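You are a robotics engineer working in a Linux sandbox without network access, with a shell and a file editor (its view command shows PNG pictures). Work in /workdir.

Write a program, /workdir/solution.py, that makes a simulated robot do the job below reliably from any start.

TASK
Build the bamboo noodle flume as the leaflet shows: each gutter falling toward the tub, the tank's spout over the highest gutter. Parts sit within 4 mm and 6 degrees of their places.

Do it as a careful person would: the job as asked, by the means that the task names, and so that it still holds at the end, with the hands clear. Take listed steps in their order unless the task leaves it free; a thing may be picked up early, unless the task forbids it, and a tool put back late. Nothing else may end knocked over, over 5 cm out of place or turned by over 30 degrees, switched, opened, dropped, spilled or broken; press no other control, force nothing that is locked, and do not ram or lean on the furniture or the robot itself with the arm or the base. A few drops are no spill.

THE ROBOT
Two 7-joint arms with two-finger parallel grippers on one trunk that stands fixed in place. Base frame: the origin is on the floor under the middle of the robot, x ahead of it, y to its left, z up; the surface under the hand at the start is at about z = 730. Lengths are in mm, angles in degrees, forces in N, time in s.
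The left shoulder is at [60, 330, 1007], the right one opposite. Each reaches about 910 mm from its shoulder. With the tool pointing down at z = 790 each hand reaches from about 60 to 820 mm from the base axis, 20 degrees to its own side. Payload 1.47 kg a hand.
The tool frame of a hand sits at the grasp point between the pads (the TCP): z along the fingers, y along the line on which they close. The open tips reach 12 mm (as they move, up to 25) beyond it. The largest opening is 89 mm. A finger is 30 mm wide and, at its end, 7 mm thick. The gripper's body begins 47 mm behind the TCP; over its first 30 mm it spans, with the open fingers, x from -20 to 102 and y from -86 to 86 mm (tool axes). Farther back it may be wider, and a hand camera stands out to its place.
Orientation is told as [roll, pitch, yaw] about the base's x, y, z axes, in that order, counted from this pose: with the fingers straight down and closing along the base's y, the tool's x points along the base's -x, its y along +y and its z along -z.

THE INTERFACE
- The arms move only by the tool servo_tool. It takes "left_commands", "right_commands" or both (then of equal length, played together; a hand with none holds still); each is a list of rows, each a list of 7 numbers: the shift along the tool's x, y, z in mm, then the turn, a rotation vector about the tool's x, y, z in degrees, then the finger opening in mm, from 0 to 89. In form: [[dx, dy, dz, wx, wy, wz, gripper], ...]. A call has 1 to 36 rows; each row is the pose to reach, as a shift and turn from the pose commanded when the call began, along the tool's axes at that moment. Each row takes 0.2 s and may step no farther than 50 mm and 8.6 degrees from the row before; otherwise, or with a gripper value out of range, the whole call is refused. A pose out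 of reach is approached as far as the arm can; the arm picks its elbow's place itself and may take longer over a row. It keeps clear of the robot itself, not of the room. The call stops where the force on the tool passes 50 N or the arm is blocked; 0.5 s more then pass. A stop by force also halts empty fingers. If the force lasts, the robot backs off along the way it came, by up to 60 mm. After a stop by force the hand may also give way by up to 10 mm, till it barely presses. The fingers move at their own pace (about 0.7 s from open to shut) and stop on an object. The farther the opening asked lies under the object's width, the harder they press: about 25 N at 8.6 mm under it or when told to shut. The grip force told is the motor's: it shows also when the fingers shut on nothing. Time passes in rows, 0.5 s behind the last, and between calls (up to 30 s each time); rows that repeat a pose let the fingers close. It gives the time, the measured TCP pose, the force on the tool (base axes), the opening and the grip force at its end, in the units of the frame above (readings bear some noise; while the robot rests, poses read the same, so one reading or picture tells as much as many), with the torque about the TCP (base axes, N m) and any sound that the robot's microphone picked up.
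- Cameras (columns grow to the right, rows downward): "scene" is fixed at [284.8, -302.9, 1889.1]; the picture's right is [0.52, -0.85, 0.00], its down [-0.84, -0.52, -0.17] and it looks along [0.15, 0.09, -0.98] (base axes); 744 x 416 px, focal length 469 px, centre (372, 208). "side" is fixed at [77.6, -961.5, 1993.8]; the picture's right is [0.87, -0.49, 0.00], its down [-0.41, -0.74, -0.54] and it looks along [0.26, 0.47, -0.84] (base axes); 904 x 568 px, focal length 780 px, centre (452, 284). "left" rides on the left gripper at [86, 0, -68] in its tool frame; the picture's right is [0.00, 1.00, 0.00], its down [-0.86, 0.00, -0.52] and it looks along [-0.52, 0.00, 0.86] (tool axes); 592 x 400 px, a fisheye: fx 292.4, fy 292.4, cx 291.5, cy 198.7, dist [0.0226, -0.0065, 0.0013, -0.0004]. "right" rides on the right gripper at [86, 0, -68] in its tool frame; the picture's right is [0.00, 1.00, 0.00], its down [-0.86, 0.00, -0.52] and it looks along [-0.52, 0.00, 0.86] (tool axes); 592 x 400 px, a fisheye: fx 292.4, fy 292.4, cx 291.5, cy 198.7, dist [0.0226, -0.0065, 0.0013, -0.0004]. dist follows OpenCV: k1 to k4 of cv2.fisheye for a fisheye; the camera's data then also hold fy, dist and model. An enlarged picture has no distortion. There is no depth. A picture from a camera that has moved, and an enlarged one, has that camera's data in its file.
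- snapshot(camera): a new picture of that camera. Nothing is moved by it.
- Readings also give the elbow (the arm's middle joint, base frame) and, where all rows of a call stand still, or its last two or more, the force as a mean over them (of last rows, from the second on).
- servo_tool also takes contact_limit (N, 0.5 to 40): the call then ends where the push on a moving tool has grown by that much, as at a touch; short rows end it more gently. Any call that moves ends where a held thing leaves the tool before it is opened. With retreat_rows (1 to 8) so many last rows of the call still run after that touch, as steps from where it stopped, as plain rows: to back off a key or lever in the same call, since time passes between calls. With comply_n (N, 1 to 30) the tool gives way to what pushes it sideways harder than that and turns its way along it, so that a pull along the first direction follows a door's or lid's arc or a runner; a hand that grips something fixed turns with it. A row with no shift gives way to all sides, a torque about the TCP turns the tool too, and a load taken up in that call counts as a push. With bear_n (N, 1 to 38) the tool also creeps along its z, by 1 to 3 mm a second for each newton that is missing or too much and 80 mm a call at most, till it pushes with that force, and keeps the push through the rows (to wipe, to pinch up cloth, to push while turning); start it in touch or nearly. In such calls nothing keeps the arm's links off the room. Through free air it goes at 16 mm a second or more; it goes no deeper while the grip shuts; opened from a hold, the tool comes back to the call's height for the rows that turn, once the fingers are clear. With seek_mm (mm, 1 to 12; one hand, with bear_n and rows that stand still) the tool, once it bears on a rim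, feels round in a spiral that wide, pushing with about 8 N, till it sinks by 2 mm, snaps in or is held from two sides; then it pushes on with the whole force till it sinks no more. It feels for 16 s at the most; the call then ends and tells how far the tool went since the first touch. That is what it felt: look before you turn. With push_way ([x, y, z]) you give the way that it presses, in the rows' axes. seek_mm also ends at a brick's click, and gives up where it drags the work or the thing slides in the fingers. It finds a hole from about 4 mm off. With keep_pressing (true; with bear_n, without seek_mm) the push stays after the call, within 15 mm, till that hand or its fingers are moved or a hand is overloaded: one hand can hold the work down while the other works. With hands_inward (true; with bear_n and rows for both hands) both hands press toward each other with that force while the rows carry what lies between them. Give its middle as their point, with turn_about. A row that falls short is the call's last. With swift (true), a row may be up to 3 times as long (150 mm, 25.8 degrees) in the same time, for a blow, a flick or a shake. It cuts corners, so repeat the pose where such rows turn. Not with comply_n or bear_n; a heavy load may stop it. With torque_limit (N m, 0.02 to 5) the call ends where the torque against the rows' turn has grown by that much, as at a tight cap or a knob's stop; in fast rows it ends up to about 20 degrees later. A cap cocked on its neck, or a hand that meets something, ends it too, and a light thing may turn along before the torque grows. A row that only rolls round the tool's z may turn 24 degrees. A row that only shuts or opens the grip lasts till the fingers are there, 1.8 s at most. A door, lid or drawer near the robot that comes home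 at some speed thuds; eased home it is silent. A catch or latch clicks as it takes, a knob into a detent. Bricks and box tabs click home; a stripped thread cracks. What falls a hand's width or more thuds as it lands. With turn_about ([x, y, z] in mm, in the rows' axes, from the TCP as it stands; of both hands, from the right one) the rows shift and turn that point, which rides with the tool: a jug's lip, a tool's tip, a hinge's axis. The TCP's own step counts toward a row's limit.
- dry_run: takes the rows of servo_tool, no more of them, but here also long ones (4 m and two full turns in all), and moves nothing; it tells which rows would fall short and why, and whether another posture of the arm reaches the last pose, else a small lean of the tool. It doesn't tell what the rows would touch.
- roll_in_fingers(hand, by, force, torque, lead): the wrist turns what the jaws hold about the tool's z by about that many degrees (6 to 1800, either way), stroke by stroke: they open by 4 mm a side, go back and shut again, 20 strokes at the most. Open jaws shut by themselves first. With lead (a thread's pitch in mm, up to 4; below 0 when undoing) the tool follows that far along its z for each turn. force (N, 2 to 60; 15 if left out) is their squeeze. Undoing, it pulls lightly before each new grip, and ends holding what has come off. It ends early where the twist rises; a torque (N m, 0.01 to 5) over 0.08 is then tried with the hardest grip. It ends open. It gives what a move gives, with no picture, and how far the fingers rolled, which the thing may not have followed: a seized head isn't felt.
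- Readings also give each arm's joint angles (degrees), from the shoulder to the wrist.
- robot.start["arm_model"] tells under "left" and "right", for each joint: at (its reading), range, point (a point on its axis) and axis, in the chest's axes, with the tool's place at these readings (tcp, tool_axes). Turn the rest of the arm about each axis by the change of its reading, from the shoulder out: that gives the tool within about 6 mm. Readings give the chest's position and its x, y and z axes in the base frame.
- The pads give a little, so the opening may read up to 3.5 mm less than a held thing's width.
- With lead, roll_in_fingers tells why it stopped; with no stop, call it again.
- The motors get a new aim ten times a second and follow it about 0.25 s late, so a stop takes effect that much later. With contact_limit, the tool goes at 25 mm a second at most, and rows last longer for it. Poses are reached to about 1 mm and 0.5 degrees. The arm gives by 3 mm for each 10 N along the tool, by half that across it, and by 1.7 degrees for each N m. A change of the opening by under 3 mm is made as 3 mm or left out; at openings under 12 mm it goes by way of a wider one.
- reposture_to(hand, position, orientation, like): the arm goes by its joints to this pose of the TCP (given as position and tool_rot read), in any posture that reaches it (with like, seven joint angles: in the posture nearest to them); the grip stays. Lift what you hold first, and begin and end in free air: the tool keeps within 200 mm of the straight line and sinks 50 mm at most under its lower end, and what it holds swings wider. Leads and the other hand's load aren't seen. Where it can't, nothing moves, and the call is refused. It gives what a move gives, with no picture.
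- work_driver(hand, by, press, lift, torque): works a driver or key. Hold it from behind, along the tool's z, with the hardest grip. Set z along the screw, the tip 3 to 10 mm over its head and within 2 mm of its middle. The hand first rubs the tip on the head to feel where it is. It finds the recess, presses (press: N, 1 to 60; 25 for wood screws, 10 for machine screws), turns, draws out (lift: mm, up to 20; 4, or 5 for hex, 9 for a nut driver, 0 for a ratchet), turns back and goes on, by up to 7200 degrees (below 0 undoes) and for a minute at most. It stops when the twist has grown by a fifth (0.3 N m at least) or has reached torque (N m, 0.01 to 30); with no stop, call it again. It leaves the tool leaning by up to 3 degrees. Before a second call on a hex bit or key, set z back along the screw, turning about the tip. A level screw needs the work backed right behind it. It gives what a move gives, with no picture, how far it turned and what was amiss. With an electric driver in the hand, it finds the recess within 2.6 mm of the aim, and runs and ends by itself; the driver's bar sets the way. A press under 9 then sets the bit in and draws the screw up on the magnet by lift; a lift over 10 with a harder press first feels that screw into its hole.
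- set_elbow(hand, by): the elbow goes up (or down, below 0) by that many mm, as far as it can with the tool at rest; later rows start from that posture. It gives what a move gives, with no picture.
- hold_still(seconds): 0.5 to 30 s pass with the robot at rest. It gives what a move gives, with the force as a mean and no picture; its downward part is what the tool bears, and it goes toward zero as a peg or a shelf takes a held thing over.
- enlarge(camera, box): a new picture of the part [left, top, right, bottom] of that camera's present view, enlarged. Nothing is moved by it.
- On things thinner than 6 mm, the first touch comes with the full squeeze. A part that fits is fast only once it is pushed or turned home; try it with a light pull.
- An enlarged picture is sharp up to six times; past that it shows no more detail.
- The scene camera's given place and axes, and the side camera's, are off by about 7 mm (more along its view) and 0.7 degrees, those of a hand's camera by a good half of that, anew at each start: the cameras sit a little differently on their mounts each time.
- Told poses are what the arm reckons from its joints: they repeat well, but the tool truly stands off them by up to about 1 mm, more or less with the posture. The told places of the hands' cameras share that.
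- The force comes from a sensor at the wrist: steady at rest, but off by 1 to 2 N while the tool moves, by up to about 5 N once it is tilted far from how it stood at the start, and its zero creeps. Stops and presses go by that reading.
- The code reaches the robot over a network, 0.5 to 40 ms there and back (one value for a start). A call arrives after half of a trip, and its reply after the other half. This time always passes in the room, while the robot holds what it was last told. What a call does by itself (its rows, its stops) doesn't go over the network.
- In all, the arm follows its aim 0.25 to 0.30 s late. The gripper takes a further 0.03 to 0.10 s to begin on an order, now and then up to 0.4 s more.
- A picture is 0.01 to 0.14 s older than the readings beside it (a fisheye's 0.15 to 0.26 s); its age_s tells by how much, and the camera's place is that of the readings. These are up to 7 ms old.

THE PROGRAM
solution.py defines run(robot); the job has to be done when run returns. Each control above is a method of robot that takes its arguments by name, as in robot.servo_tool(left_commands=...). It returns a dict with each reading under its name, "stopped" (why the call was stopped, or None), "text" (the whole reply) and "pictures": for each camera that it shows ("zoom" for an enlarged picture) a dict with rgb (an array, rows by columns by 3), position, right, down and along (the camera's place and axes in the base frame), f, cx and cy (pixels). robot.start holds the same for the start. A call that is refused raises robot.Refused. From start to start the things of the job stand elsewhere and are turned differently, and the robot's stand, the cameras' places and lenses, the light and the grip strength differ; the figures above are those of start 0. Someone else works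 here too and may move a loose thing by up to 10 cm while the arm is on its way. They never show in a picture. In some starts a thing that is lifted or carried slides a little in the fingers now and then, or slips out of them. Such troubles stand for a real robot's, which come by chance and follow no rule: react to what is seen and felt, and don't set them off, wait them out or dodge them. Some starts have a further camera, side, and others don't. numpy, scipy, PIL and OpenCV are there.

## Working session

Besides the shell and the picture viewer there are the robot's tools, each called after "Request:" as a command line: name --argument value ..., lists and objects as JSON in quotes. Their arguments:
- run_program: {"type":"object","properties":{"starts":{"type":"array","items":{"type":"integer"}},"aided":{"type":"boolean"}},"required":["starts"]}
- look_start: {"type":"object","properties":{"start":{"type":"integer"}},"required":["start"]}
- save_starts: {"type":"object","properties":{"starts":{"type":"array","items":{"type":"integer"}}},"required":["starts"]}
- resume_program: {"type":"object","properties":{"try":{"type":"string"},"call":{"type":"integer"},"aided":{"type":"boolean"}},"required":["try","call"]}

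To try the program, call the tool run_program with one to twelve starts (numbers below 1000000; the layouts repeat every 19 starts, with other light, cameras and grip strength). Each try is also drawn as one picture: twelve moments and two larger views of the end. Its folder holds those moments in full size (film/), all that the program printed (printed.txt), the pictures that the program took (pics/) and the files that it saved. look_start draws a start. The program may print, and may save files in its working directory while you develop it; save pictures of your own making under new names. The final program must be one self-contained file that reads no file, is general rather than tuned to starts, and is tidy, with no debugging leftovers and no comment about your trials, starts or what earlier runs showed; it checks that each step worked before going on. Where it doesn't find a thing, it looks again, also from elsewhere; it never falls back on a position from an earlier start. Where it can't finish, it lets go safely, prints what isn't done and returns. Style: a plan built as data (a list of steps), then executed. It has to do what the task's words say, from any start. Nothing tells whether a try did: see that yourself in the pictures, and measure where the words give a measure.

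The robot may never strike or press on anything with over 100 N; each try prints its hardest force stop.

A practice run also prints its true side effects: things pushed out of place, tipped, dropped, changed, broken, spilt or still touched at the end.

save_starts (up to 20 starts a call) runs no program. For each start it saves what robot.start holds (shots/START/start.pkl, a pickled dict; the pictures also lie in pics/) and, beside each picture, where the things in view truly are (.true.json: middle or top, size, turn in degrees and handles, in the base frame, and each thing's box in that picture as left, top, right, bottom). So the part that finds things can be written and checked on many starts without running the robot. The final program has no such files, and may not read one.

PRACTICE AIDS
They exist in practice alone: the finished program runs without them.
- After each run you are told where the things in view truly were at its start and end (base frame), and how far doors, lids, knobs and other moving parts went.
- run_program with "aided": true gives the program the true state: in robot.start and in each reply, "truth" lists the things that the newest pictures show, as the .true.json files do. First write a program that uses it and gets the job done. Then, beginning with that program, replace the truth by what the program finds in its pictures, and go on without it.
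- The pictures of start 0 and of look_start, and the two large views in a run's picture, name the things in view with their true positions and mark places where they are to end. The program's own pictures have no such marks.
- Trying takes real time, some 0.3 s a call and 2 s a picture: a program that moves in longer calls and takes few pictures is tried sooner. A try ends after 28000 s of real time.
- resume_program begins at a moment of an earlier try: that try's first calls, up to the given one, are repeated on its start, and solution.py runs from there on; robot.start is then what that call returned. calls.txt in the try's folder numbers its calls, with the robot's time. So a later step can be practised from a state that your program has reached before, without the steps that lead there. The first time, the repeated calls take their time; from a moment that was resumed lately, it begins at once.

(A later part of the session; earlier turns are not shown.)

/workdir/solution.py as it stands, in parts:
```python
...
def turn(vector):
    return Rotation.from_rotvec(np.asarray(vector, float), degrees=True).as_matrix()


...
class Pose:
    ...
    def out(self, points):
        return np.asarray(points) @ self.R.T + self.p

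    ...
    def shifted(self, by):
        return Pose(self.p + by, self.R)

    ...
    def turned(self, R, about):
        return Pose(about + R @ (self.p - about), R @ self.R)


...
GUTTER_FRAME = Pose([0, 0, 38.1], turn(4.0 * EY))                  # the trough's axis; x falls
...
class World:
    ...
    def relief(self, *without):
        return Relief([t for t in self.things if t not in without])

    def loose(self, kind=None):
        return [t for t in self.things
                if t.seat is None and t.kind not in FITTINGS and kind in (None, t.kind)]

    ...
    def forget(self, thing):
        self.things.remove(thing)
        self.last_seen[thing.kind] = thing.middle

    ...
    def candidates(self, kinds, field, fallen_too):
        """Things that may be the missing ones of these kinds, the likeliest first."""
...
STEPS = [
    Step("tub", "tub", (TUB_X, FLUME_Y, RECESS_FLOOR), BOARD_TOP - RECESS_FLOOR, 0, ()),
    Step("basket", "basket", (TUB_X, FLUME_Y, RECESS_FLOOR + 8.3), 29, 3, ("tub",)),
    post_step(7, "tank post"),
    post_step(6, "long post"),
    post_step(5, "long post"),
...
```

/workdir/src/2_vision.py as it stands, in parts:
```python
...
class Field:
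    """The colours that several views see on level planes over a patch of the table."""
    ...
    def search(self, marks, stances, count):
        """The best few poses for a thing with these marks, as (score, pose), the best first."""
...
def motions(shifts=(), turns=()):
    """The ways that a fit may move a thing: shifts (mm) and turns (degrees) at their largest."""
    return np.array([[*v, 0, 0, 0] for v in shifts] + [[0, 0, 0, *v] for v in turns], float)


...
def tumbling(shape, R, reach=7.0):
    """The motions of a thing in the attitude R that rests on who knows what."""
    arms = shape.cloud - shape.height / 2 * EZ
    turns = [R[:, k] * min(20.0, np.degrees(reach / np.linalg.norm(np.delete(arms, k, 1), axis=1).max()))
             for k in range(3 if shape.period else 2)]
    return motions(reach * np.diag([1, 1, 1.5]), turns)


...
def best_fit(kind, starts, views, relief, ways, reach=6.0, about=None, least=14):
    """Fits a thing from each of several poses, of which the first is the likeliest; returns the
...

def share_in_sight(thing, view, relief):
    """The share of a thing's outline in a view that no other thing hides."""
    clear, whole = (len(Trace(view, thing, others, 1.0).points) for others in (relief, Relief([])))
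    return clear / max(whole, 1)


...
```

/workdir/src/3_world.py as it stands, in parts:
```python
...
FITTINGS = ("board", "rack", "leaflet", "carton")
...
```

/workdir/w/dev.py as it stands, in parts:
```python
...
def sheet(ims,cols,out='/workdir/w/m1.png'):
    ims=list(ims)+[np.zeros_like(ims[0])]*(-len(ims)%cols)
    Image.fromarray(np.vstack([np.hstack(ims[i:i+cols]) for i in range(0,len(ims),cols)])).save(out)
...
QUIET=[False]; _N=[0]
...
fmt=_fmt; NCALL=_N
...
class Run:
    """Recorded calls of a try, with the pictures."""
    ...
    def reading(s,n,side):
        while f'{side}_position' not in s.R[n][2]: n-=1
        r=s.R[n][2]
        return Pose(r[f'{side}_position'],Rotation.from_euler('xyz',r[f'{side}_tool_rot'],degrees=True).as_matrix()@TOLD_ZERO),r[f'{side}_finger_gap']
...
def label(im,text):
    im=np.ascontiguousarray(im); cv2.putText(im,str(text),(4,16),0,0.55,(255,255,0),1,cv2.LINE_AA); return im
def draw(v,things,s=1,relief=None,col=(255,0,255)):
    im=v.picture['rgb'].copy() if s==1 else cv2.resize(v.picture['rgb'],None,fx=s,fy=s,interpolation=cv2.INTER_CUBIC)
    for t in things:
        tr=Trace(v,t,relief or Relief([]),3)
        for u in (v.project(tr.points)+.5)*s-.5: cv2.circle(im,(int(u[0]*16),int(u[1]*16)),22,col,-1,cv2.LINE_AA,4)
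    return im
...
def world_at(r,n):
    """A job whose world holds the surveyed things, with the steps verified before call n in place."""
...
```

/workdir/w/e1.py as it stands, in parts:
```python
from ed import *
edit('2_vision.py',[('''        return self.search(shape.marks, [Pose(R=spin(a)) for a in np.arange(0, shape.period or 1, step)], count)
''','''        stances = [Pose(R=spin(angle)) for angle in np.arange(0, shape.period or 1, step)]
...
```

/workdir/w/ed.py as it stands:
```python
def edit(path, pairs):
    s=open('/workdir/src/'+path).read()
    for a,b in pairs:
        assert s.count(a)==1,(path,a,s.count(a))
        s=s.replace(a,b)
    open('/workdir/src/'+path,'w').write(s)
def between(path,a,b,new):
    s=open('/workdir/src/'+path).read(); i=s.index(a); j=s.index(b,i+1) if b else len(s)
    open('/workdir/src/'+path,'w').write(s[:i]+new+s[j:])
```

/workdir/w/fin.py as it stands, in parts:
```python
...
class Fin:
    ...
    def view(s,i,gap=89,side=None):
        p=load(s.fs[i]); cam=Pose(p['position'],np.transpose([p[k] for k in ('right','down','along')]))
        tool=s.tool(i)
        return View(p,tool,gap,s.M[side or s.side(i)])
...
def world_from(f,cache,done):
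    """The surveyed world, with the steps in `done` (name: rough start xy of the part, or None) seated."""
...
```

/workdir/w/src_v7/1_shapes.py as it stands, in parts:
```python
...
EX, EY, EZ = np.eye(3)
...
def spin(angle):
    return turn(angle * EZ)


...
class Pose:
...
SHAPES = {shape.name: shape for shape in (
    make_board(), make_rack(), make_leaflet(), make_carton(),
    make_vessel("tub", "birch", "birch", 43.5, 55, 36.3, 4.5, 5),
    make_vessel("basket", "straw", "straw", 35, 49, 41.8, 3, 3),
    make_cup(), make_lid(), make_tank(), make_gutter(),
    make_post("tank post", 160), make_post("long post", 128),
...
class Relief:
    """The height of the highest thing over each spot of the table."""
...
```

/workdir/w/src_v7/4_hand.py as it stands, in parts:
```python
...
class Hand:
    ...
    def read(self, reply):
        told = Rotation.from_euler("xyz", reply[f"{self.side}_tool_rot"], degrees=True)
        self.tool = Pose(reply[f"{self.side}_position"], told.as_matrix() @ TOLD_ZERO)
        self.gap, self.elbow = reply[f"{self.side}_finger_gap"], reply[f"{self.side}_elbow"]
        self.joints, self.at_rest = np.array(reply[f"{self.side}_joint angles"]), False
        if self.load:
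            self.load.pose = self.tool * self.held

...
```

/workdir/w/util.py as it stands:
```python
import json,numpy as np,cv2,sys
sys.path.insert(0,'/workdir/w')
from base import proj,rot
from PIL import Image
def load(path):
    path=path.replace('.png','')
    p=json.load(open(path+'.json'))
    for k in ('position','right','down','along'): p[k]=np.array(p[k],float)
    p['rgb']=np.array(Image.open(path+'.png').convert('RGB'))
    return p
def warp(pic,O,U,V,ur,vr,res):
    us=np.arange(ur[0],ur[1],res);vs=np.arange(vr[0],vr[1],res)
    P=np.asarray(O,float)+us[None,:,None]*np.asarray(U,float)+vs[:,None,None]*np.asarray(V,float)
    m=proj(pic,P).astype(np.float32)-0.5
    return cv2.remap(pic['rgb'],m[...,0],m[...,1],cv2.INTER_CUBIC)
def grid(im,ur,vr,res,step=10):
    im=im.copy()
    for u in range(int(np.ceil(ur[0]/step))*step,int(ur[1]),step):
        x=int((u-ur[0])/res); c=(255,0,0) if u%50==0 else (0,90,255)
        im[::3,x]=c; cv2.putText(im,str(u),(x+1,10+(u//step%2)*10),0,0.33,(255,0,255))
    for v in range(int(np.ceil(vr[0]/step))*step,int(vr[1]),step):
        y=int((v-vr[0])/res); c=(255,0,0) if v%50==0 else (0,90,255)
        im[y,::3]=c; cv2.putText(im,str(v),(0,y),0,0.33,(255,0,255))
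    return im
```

```bash
cd /workdir && sed -n 226,246p src/5_job.py; sed -n 380,412p src/5_job.py; python3 - <<'E'
import glob,re,numpy as np
rows=[]
for f in sorted(glob.glob('/workdir/runs/0[12][0-9]*/log.txt')):
    if f.split('/')[3][:3]<'017': continue
    bz=None; low=None
    for l in open(f):
        m=re.match(r' *\d+ board ([\d.]+) \[([^\]]*)\]',l)
        if m:
            if float(m[1])>0.75: bz=float(m[2].split()[2])
        m=re.match(r' *\d+ lowered ([a-z ]+) ([-\d.]+)',l)
        if m: low=(m[1],float(m[2]),bz)
        m=re.match(r' *\d+ verify ([a-z0-9 ]+?) ([\d.]+) \[([^\]]*)\]',l)
        if m and float(m[2])>0.6:
            rows.append((m[1],float(m[3].split()[2]),bz,low[1] if low else np.nan,low[2] if low else np.nan,f.split('/')[3])); low=None
A=np.array([r[1:5] for r in rows],float); names=np.array([re.sub(r'\d|first |second |lowest |middle |highest ','',r[0]).strip() for r in rows])
for k in sorted(set(names)):
    a=A[(names==k)&(np.abs(A[:,0])<6)]
    b=a[np.abs(a[:,2])<6]
    print(f'{k:8s} n{len(a):4d} verify z: raw {a[:,0].mean():.2f}±{a[:,0].std():.2f} rel {np.mean(a[:,0]-a[:,1]):.2f}±{np.std(a[:,0]-a[:,1]):.2f} | lowered n{len(b)} raw {b[:,2].mean():.2f}±{b[:,2].std():.2f} rel {np.mean(b[:,2]-b[:,3]):.2f}±{np.std(b[:,2]-b[:,3]):.2f}  board z pct',np.percentile(a[:,1],[0,1,50,99,100]), np.nanpercentile(a[:,3],[0,1,50,99,100]))
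E
```

```text
        thing.pose = seen.pose

    def locate_board(self, hand):
        """Takes the board's pose from a near view, which cancels the arm's own errors there."""
        world, view = self.world, hand.look()
        if hand.load:
            view = view.without(hand.load.hull)
        known, relief = world.board.pose, world.relief(world.board, hand.load)
        about = np.array([*hand.tool.p[:2], TABLE + BOARD_TOP])
        ways, quality = motions([4 * EX, 4 * EY, 2 * EZ], [0.6 * EZ]), 0.5
        for reach, if_under in ((0, 1), (16, 0.75), (104, 0.45)):
            if not 0 < quality < if_under:
                return
            shifts = lattice([-reach, -reach, 0], [reach, reach, 0], 8)
            quality, seen = best_fit("board", map(known.shifted, shifts), [view], relief, ways, 8, about,
                                     least=14 + reach)
            note("board", quality, seen.pose.out(known.into(about)) - about)  # DEV
            if quality > (0.85 if reach else 0.75):
                world.set_board(seen.pose.at_height(TABLE))
                return

        seat = world.board.pose.inverse() * goal

        def height():
            return thing.pose.p[2] - goal.p[2] - drop

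        hand.travel(goal.shifted((entry + 32) * EZ) * hand.held.inverse(), world.relief(thing), careful=True)
        self.locate_load(hand)
        for nudge in NUDGES:
            for _ in range(3):
                if on_board:
                    self.locate_board(hand)
                    goal = world.board.pose * seat
                shift, angle = misfit(thing, goal.at_height(thing.pose.p[2]))
                hand.settle(goal.shifted([*nudge, entry + 7]) * hand.held.inverse(), hand.held.p)
                if shift < 4 and angle < 3:
                    break
                self.locate_load(hand)
            hand.feel(-(height() + (0 if drop else 5)) * EZ, 5, 2)
            note("lowered", thing.kind, height(), (thing.pose.p - goal.p)[:2], nudge)  # DEV
            if 2 < height() < entry - 1 and not drop:
                hand.feel(-(height() + 4) * EZ, 10, 1.5)
                note("pressed", thing.kind, height(), (thing.pose.p - goal.p)[:2], nudge)  # DEV
            self.locate_load(hand)
            if height() < 2.8:
                self.let_go(hand)
                thing.pose = goal.shifted((thing.pose.p - goal.p) * [1, 1, 0])
                return
            hand.rise(max(entry + 12 - drop - height(), 8))
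            self.locate_load(hand)
        raise Trouble(f"the {thing.kind} doesn't go into its place")

    def let_go(self, hand):
        hand.load = None
basket   n  88 verify z: raw 0.66±0.56 rel 0.45±0.54 | lowered n33 raw 0.08±0.32 rel -0.19±0.47  board z pct [-0.4   -0.313  0.2    0.926  1.1  ] [-0.3   -0.268  0.3    0.968  1.   ]
cup      n 149 verify z: raw 0.50±1.35 rel 0.54±1.40 | lowered n65 raw 0.28±0.50 rel 0.25±0.50  board z pct [-4.3   -1.     0.     0.652  1.3  ] [-1.    -0.936  0.     0.936  1.   ]
gutter   n 267 verify z: raw -0.19±1.47 rel -0.28±1.52 | lowered n91 raw 0.67±0.63 rel 0.62±0.72  board z pct [-1.    -0.6    0.1    0.834  1.1  ] [-0.5  -0.5   0.    0.81  0.9 ]
lid      n  80 verify z: raw 0.82±2.09 rel 0.61±2.10 | lowered n31 raw -0.16±0.30 rel -0.55±0.53  board z pct [-1.4   -1.321  0.2    1.2    1.2  ] [-0.3  -0.27  0.3   1.34  1.4 ]
post     n 272 verify z: raw 0.36±0.42 rel 0.20±0.42 | lowered n212 raw 0.51±0.28 rel 0.33±0.27  board z pct [-0.5   -0.4    0.1    0.958  1.5  ] [-0.7 -0.4  0.2  1.   1.3]
tank     n  47 verify z: raw 0.26±0.23 rel 0.07±0.79 | lowered n34 raw 0.44±0.35 rel 0.11±0.84  board z pct [-1.    -0.862  0.     3.074  4.5  ] [-0.7   -0.568  0.1    3.477  4.5  ]
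tub      n  50 verify z: raw 1.49±1.75 rel 1.33±1.82 | lowered n34 raw -0.60±0.98 rel -0.76±1.01  board z pct [-0.5   -0.451  0.2    0.651  0.7  ] [-0.4   -0.367  0.2    0.734  0.8  ]
```

```bash
cd /workdir && python3 - <<'E'
import glob,re,numpy as np
Q=[]
for f in sorted(glob.glob('/workdir/runs/0[12][0-9]*/log.txt')):
    if f.split('/')[3][:3]<'015': continue
    L=open(f).read().split('\n'); plan=''
    for i,l in enumerate(L):
        if ' plan ' in l: plan=l
        m=re.match(r' *\d+ board ([\d.]+) \[([^\]]*)\]',l)
        if m and float(m[1])>0.75:
            v=np.array(m[2].split(),float); Q.append([float(m[1]),*v])
            if abs(v[2])>1.7: print(f.split('/')[3],l,'|',plan[:90],'|',[x[:50] for x in L[i+1:i+8] if 'lowered' in x or 'verify' in x][:1])
Q=np.array(Q); print(len(Q),np.percentile(Q[:,0],[0.5,1,2,5,10,50]))
E
```

```text
015_start30  971 board 1.00 [0.5 0.1 2.0] |  952 plan lid left 0.04 True (329,-121,769 h-60 l-0 r0) (559,75,998 h-30 l-0 r0) lid | [' 974 lowered lid -0.22 [0.8 -0.4] (0, 0)']
015_start37  701 board 0.92 [-0.8 2.1 -2.3] |  656 plan second cup right 2.33 True (415,-465,793 h-72 l10 r-6) (499,-170,807 h9 l10 r-6) | [' 702 verify first cup 1.00 [1.0 1.2 -0.0] [0.5 0.1']
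015_start37 1259 board 1.00 [-0.1 0.2 -2.3] | 1234 plan tank left 0.50 True (369,80,799 h-105 l-0 r0) (557,134,955 h-12 l-0 r0) tank | ['1260 verify tank 0.98 [0.3 -0.2 0.0] [0.1 0.1 -0.0']
016_start49  604 board 1.00 [0.1 -0.1 -2.0] |  576 plan tank left 0.85 True (705,142,801 h14 l10 r0) (561,74,957 h-105 l10 r0) tank | [' 605 verify tank 0.99 [-0.3 -0.2 0.0] [0.0 -0.1 0.']
016_start51  719 board 0.94 [0.0 0.6 -2.5] |  670 plan second cup right 1.74 True (571,-497,793 h-36 l10 r-6) (641,-260,807 h6 l10 r-6) | [' 720 verify lid 1.00 [0.5 1.4 -0.1] [-0.2 -0.1 0.0']
022_start79  700 board 1.00 [-0.0 1.0 1.8] |  662 plan tank right 0.28 True (577,130,802 h65 l10 r0) (563,-42,957 h30 l10 r0) tank | [' 701 verify tank 0.00 [0.9 0.3 0.5] [0.1 -0.0 -0.8']
022_start80  835 board 0.96 [-2.0 -0.9 4.5] |  817 plan tank left 3.56 True (623,208,802 h15 l-15 r0) (708,124,958 h-150 l-15 r0) tank | [' 839 lowered tank 0.57 [1.1 0.3] (0, 0)']
026_start96  753 board 0.91 [-1.8 4.2 -4.3] |  712 plan second cup right 1.97 True (425,-572,793 h10 l10 r6) (594,-272,807 h10 l10 r6) c | [' 754 verify first cup 1.00 [3.3 2.4 0.2] [-0.1 0.0']
2496 [0.82475 0.87    0.92    0.95    0.97    1.     ]
```

```bash
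cd /workdir && cp -r src w/src_v8 && cp solution.py w/final_v2.py && cd w && python3 - <<'E'
from ed import edit
edit('2_vision.py',[('''def share_in_sight(''','''def fit_from_afar(thing, views, relief):
    """Fits a thing from poses that are scattered widely round the best one so far, till it fits well."""
    rng = np.random.default_rng(0)
    for _ in range(6):
        scatter = motions(14 * np.eye(3), [70 * thing.axis, *6 * np.eye(3)])
        starts = [thing.pose.turned(turn(x[3:]), thing.middle).shifted(x[:3])
                  for x in rng.uniform(-1, 1, (100, len(scatter))) @ scatter]
        quality, thing = best_fit(thing.kind, [thing.pose, *starts], views, relief,
                                  tumbling(thing.shape, thing.pose.R), 8, least=50)
        if quality > 0.85:
            break
    return quality, thing


def share_in_sight(''')])
E
cat > t38.py <<'E'
from fin import *
from multiprocessing import Pool
f=Fin('027_start102'); w=world_from(f,'/tmp/w102.pkl',[s.name for s in STEPS[:11]])
w.forget(w.loose('gutter')[0]); QUIET[0]=True
c=np.array([550,-223.])
cands=w.candidates(('gutter',),Field([f.view(i) for i in (143,144,145)],c-230,c+230),True)
def roll(t): return np.degrees(np.arctan2(t.pose.R[2,1],t.pose.R[2,2]))
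def one(a):
    cv2.setNumThreads(1)
    k,pair=a; sc=[f.view(i) for i in pair]; t0=time.time()
    q,t=fit_from_afar(cands[k],sc,w.relief())
    return f'{k} {pair} {q:.2f} {fmt(t.pose.out(GUTTER_FRAME.p))} roll {roll(t):.0f} {time.time()-t0:.0f}s'
with Pool(os.cpu_count()) as p:
    for r in p.map(one,[(k,pair) for k in range(8) for pair in ((146,147),(154,155),(194,195))]): print(r)
E
nproc; OMP_NUM_THREADS=1 OPENBLAS_NUM_THREADS=1 timeout 550 python3 t38.py
```

```text
2
0 (146, 147) 0.95 [569.7 -217.9 774.2] roll -58 3s
0 (154, 155) 0.93 [569.5 -217.7 773.8] roll -58 5s
0 (194, 195) 0.93 [569.9 -217.8 774.7] roll -58 3s
1 (146, 147) 0.90 [569.7 -217.9 774.3] roll 58 13s
1 (154, 155) 0.86 [562.6 -221.2 761.8] roll 39 6s
1 (194, 195) 0.70 [560.0 -217.1 753.5] roll -9 16s
2 (146, 147) 0.90 [569.7 -217.9 774.2] roll 58 6s
2 (154, 155) 0.91 [565.5 -220.2 759.4] roll 39 3s
2 (194, 195) 0.86 [570.1 -217.8 776.1] roll 59 6s
3 (146, 147) 0.92 [569.8 -217.9 774.5] roll -58 5s
3 (154, 155) 0.93 [569.5 -217.7 773.8] roll -58 5s
3 (194, 195) 0.94 [569.8 -217.8 774.7] roll -58 8s
4 (146, 147) 0.90 [569.7 -217.9 774.2] roll 58 7s
4 (154, 155) 0.81 [571.3 -222.6 778.9] roll 61 14s
4 (194, 195) 0.56 [559.7 -217.6 750.3] roll -162 12s
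5 (146, 147) 0.94 [569.7 -217.9 774.1] roll -58 6s
5 (154, 155) 0.61 [557.1 -244.1 752.6] roll 158 13s
5 (194, 195) 0.93 [569.9 -217.8 774.8] roll -58 16s
6 (146, 147) 0.95 [569.7 -217.9 774.2] roll -58 8s
6 (154, 155) 0.88 [569.4 -217.7 773.6] roll -58 14s
6 (194, 195) 0.74 [570.8 -206.5 776.5] roll -59 14s
7 (146, 147) 0.95 [569.7 -217.9 774.2] roll -58 8s
7 (154, 155) 0.93 [569.5 -217.7 773.8] roll -58 10s
7 (194, 195) 0.94 [569.8 -217.8 774.5] roll -58 6s
```

```bash
cd /workdir && python3 - <<'E'
import glob,re,numpy as np
rows=[]
for f in sorted(glob.glob('/workdir/runs/0*/log.txt')):
    L=[l for l in open(f) if ' scrutiny ' in l]
    for a,b in zip(L[::2],L[1::2]):
        rows.append((float(b.split()[-1]),f.split('/')[3],b.strip()))
q=np.array([r[0] for r in rows]); print(np.histogram(q,np.arange(0,1.06,0.05)))
for r in rows:
    if 0.5<r[0]<0.87: print(r[1],r[2])
E
```

```text
(array([  1,   1,   3,   5,  11,   7,   8,   4,   7,   7,   9,   5,   3,
         4,   6,   3,   3,   8,  24, 123,  63]), array([0.  , 0.05, 0.1 , 0.15, 0.2 , 0.25, 0.3 , 0.35, 0.4 , 0.45, 0.5 ,
       0.55, 0.6 , 0.65, 0.7 , 0.75, 0.8 , 0.85, 0.9 , 0.95, 1.  , 1.05]))
014_start11 1896 scrutiny <gutter [524.9 -58.6 773.7] y-23.4 t104> 0.67
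014_start14 208 scrutiny <basket [608.5 -365.7 776.5] y136.5 t42> 0.64
014_start14 663 scrutiny <short post [505.6 -29.3 765.8] y-85.4 t89> 0.60
014_start14 889 scrutiny <gutter [526.0 -114.2 762.3] y-84.9 t75> 0.53
014_start14 903 scrutiny <gutter [531.8 -112.1 764.3] y-85.9 t73> 0.54
014_start14 1028 scrutiny <gutter [458.1 -235.0 743.1] y-84.7 t16> 0.55
014_start14 1036 scrutiny <gutter [526.0 -114.7 761.9] y-85.0 t75> 0.55
014_start14 1050 scrutiny <gutter [457.4 -230.0 745.0] y94.4 t23> 0.55
014_start14 1058 scrutiny <gutter [525.5 -115.7 761.0] y-85.4 t74> 0.57
014_start17 209 scrutiny <tank post [402.3 -79.4 888.7] y105.0 t180> 0.71
014_start17 658 scrutiny <gutter [534.8 -338.3 763.3] y-85.0 t79> 0.83
015_start29 861 scrutiny <tub [554.2 -549.2 744.1] y-89.4 t5> 0.85
015_start29 982 scrutiny <gutter [633.9 -210.6 767.4] y-93.1 t108> 0.64
015_start29 1389 scrutiny <gutter [634.3 -198.2 746.5] y-92.9 t76> 0.72
015_start29 1407 scrutiny <gutter [635.8 -187.4 747.5] y-92.9 t76> 0.68
015_start29 1555 scrutiny <tub [554.0 -548.1 743.7] y-89.3 t6> 0.83
015_start30 789 scrutiny <tank post [571.3 63.6 924.6] y-164.5 t176> 0.68
015_start35 1010 scrutiny <tank post [606.6 132.2 768.6] y49.4 t95> 0.79
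016_start52 916 scrutiny <long post [613.3 101.7 718.1] y-90.8 t10> 0.54
016_start52 1560 scrutiny <tank post [586.1 -9.2 765.0] y101.9 t91> 0.75
016_start52 1589 scrutiny <long post [657.4 100.6 767.4] y138.1 t101> 0.74
016_start52 1649 scrutiny <long post [665.2 88.7 764.6] y142.7 t100> 0.74
016_start52 1720 scrutiny <gutter [731.1 -111.3 775.7] y-112.1 t99> 0.53
016_start52 1728 scrutiny <gutter [686.4 -94.9 762.7] y-104.3 t107> 0.67
016_start52 1787 scrutiny <long post [675.8 76.7 761.0] y147.7 t98> 0.74
016_start52 1850 scrutiny <long post [326.3 -227.2 743.4] y136.2 t90> 0.76
018_start61 199 scrutiny <long post [597.4 -230.1 768.2] y-146.8 t107> 0.54
018_start61 207 scrutiny <long post [594.4 -97.0 757.1] y17.0 t104> 0.51
018_start61 213 scrutiny <long post [593.8 -242.5 751.9] y-3.4 t93> 0.62
026_start96 537 scrutiny <tank [769.0 175.5 729.6] y-89.3 t0> 0.72
```

```bash
cd /workdir/w && python3 - <<'E'
from ed import between
between('2_vision.py','def fit_from_afar','def share_in_sight','''def fit_from_afar(thing, views, relief):
    """Fits a thing again and again from poses that are scattered widely round the best one so far."""
    rng = np.random.default_rng(0)
    for _ in range(8):
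        scatter = motions(14 * np.eye(3), [70 * thing.axis, *6 * np.eye(3)])
        starts = [thing.pose.turned(turn(x[3:]), thing.middle).shifted(x[:3])
                  for x in rng.uniform(-1, 1, (80, len(scatter))) @ scatter]
        quality, thing = best_fit(thing.kind, [thing.pose, *starts], views, relief,
                                  tumbling(thing.shape, thing.pose.R), 8, least=50)
    return quality, thing


''')
E
cat > t39.py <<'E'
from dev import *
from multiprocessing import Pool
QUIET[0]=True
C=[('014_start14',889),('014_start14',1028),('014_start11',1896),('014_start17',658),('015_start29',982),('015_start29',1407),('016_start52',1720),('016_start52',1728),('015_start35',1132),('015_start35',1142),('015_start35',1069),('015_start35',1023)]
def one(a):
    cv2.setNumThreads(1)
    name,n=a; r=Run(name); l=[l for l in r.log if l.startswith(f'{n:4d} scrutiny')][-1]
    m=re.search(r'<gutter \[([^\]]*)\] y([-\d.]+) t(\d+)> ([\d.]+)',l); p=np.array(m[1].split(),float)
    ns=[k for k in sorted(r.files) if k<=n and r.R[k][0]=='enlarge'][-2:]; sc=[r.view(k) for k in ns]
    try: w=world_at(r,n).world; rel=Relief([t for t in w.things if t.kind in FITTINGS or t.seat is not None])
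    except Exception as e: rel=Relief([])
    st=[Pose(p,spin(float(m[2]))@turn(s*float(m[3])*EX)) for s in (1,-1)]
    q0,t=best_fit('gutter',st,sc,rel,tumbling(SHAPES['gutter'],st[0].R),8); t0=time.time()
    q,u=fit_from_afar(t,sc,rel); print(name,n,m[4],'%.2f'%q0,'->','%.2f'%q,fmt(u),'%.0fs'%(time.time()-t0),flush=True)
    return np.hstack([cv2.resize(label(draw(v,[u],relief=rel),f'{name} {n} {q:.2f}'),(300,300)) for v in sc])
with Pool(2) as p: sheet(p.map(one,C),3)
E
OMP_NUM_THREADS=1 OPENBLAS_NUM_THREADS=1 timeout 550 python3 t39.py
```

```text
014_start11 1896 0.67 0.42 -> 0.59 <gutter [531.2 -39.5 742.0] y-30.4 t34> 12s
014_start14 889 0.53 0.54 -> 0.57 <gutter [525.8 -114.9 761.6] y-85.2 t74> 16s
014_start17 658 0.83 0.83 -> 0.83 <gutter [534.7 -338.4 763.5] y-85.0 t79> 17s
014_start14 1028 0.55 0.26 -> 0.56 <gutter [458.0 -235.0 743.2] y-84.8 t16> 22s
015_start29 982 0.64 0.63 -> 0.85 <gutter [632.7 -211.8 746.4] y-93.1 t76> 19s
016_start52 1720 0.53 0.53 -> 0.63 <gutter [742.7 -108.2 743.9] y-111.7 t64> 19s
015_start29 1407 0.68 0.68 -> 0.85 <gutter [632.7 -211.0 746.9] y-93.2 t76> 19s
016_start52 1728 0.67 0.67 -> 0.99 <gutter [686.1 -95.0 742.8] y-104.2 t76> 16s
015_start35 1132 0.40 0.47 -> 0.81 <gutter [773.5 -144.1 704.0] y-89.3 t7> 10s
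015_start35 1069 0.32 0.30 -> 0.49 <gutter [1085.1 137.5 744.3] y-88.8 t129> 14s
015_start35 1142 0.43 0.41 -> 0.59 <gutter [754.6 -114.5 749.7] y99.9 t28> 20s
015_start35 1023 0.29 0.27 -> 0.50 <gutter [581.8 -0.9 873.7] y-114.4 t112> 13s
```

View /workdir/w/m1.png

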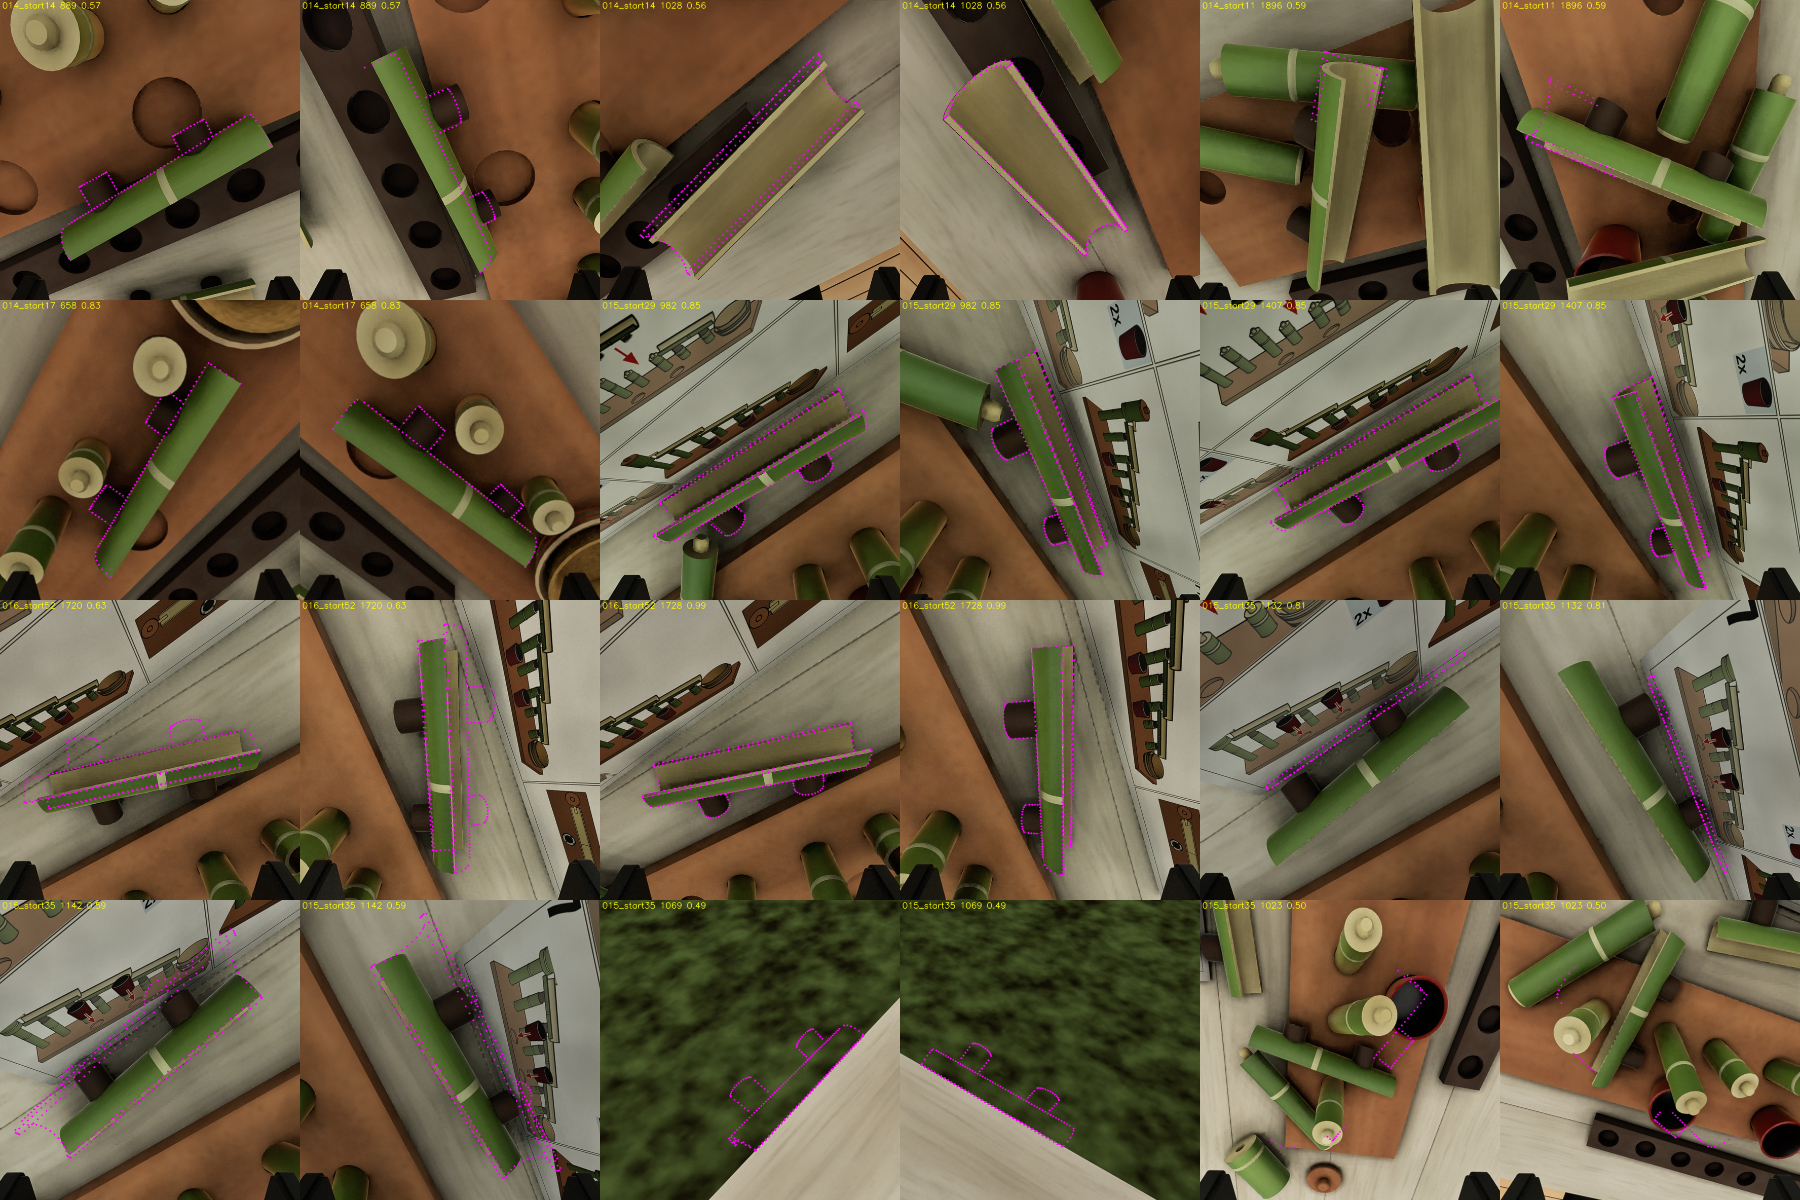

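```bash
cd /workdir/w && cat > t40.py <<'E'
from dev import *
QUIET[0]=True
r=Run('014_start14')
for n in (889,1028):
    for k in [k for k in sorted(r.files) if k<=n and r.R[k][0]=='enlarge'][-2:]:
        side=r.R[k][1]['camera']; j=k
        while f'{side}_position' not in r.R[j][2]: j-=1
        print(k,side,fmt(r.reading(k,side)[0]),r.R[j][2][f'{side}_joint angles'],r.R[j][2][f'{side}_contact_force'],[x[0] for x in r.R[k-3:k+1]])
print({k:[j['range'] for j in v['joints']] if isinstance(v,dict) and 'joints' in v else str(v)[:600] for k,v in r.R[0][2]['arm_model'].items()})
# board z against joints over all logged runs
rows=[]
for d in sorted(glob.glob('/workdir/runs/0*/rec.pkl')):
    name=d.split('/')[3]
    if name[:3]<'014': continue
    r=Run.__new__(Run); r.R=[]; f=open(d,'rb')
    while True:
        try: r.R.append(pickle.load(f))
        except Exception: break
    for l in open(d.replace('rec.pkl','log.txt')):
        m=re.match(r' *(\d+) board ([\d.]+) \[([^\]]*)\]',l)
        if m and float(m[2])>0.97 and int(m[1])<len(r.R):
            k=int(m[1]); side=r.R[k][1].get('camera')
            if not side: continue
            while f'{side}_position' not in r.R[k][2]: k-=1
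            rows.append((name,side,float(m[3].split()[2]),r.R[k][2][f'{side}_joint angles']))
rows.sort(key=lambda x:-abs(x[2]))
for x in rows[:15]: print(x)
J=np.array([x[3] for x in rows]); print(len(J)); print(np.percentile(J,[0,1,50,99,100],axis=0))
E
python3 t40.py 2>&1 | cut -c1-700
```

```text
886 right (503,-114,888 h-25 l-0 r0) [-22.6, 15.1, 51.3, 118.3, -14.4, 53.2, 61.3] [0.9, -0.2, 0.4] ['servo_tool', 'servo_tool', 'hold_still', 'enlarge']
889 right (508,-125,888 h75 l0 r-0) [-38.7, 23.4, 68.6, 118.0, -26.6, 55.8, -31.5] [0.7, -0.1, 0.2] ['enlarge', 'servo_tool', 'hold_still', 'enlarge']
1025 right (452,-237,882 h-37 l-0 r0) [2.8, -6.0, 10.4, 138.7, 1.6, 47.1, 49.2] [0.7, -0.6, 0.3] ['servo_tool', 'servo_tool', 'hold_still', 'enlarge']
1028 right (453,-249,881 h62 l-0 r-0) [7.7, -6.0, 4.0, 138.9, 0.5, 47.0, -50.9] [0.5, -0.4, 0.3] ['enlarge', 'servo_tool', 'hold_still', 'enlarge']
{'left': "{'at': [38.31, -20.45, -15.88, 126.25, -5.71, 73.54, -155.11], 'range': [[-175.0, 175.0], [-116.0, 118.0], [-175.0, 175.0], [-3.0, 181.0], [-175.0, 175.0], [-95.0, 178.0], [-175.0, 175.0]], 'point': [[60.0, 330.0, 0.0], [60.0, 330.0, 0.0], [-20.3, 393.5, 274.5], [25.7, 375.4, 292.2], [346.5, 234.3, 269.2], [346.5, 234.3, 269.2], [415.4, 202.2, 172.2]], 'axis': [[0.0, 0.0, -1.0], [0.6199, 0.7847, 0.0], [0.2742, -0.2166, -0.937], [0.3951, 0.9137, -0.0956], [-0.8692, 0.4054, 0.283], [0.4227, 0.9063, -0.0002], [-0.0003, 0.0004, 1.0]], 'slides': [False, False, False, False, False, False, False], 't", 'right': "{'at': [-48.76, 42.17, 85.79, 98.91, -42.58, 80.5, -135.9], 'range': [[-175.0
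('015_start37', 'left', -2.3, [16.8, 11.3, 5.5, 97.3, -1.5, 71.5, 10.0])
('014_start10', 'right', 2.0, [3.1, 22.2, 34.9, 87.0, -13.0, 75.0, 8.9])
('015_start30', 'left', 2.0, [15.5, 18.1, 14.2, 82.5, -4.4, 80.9, -0.6])
('016_start49', 'left', -2.0, [-8.1, 18.2, 36.9, 92.7, -1.2, 70.3, -77.6])
('022_start79', 'right', 1.8, [12.2, 21.0, 21.6, 75.2, -7.7, 85.3, -56.7])
('015_start30', 'left', 1.7, [8.7, 16.6, 24.4, 81.6, -7.1, 83.4, 65.9])
('015_start30', 'left', 1.6, [15.4, 17.7, 14.1, 85.1, -4.6, 78.2, 0.0])
('014_start14', 'right', 1.5, [-137.5, -33.1, 147.8, 99.7, 22.9, 55.3, 79.0])
('014_start17', 'left', 1.5, [69.2, 53.7, -22.5, 65.6, -7.7, 43.5, -122.5])
('015_start30', 'left', 1.5, [1.2, 15.5, 31.6, 80.8, -8.4, 85.7, 5.5])
('020_start64', 'right', 1.5, [-157.5, -46.8, 132.7, 87.3, 37.4, 62.9, 56.7])
('014_start17', 'left', 1.4, [69.3, 56.4, -23.0, 65.8, -6.1, 41.1, -122.4])
('015_start30', 'left', 1.4, [18.5, 15.5, 12.1, 82.0, -3.1, 82.9, 63.3])
('015_start37', 'left', -1.4, [16.8, 11.6, 5.3, 97.8, -1.5, 70.7, 9.9])
('017_start60', 'right', 1.4, [20.8, 13.0, 10.3, 98.3, -3.0, 59.1, 1.9])
2316
[[-157.5   -58.   -127.1    28.3   -74.6    23.   -148.1 ]
 [-122.55  -32.32  -44.35   60.03  -58.34   30.32 -102.74]
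 [   2.2    24.5    17.3    95.2    -6.2    59.4     1.6 ]
 [  56.85   53.18  132.64  141.1    40.31   88.77   98.77]
 [ 134.3    65.1   153.1   145.     77.2    99.7   121.4 ]]
```

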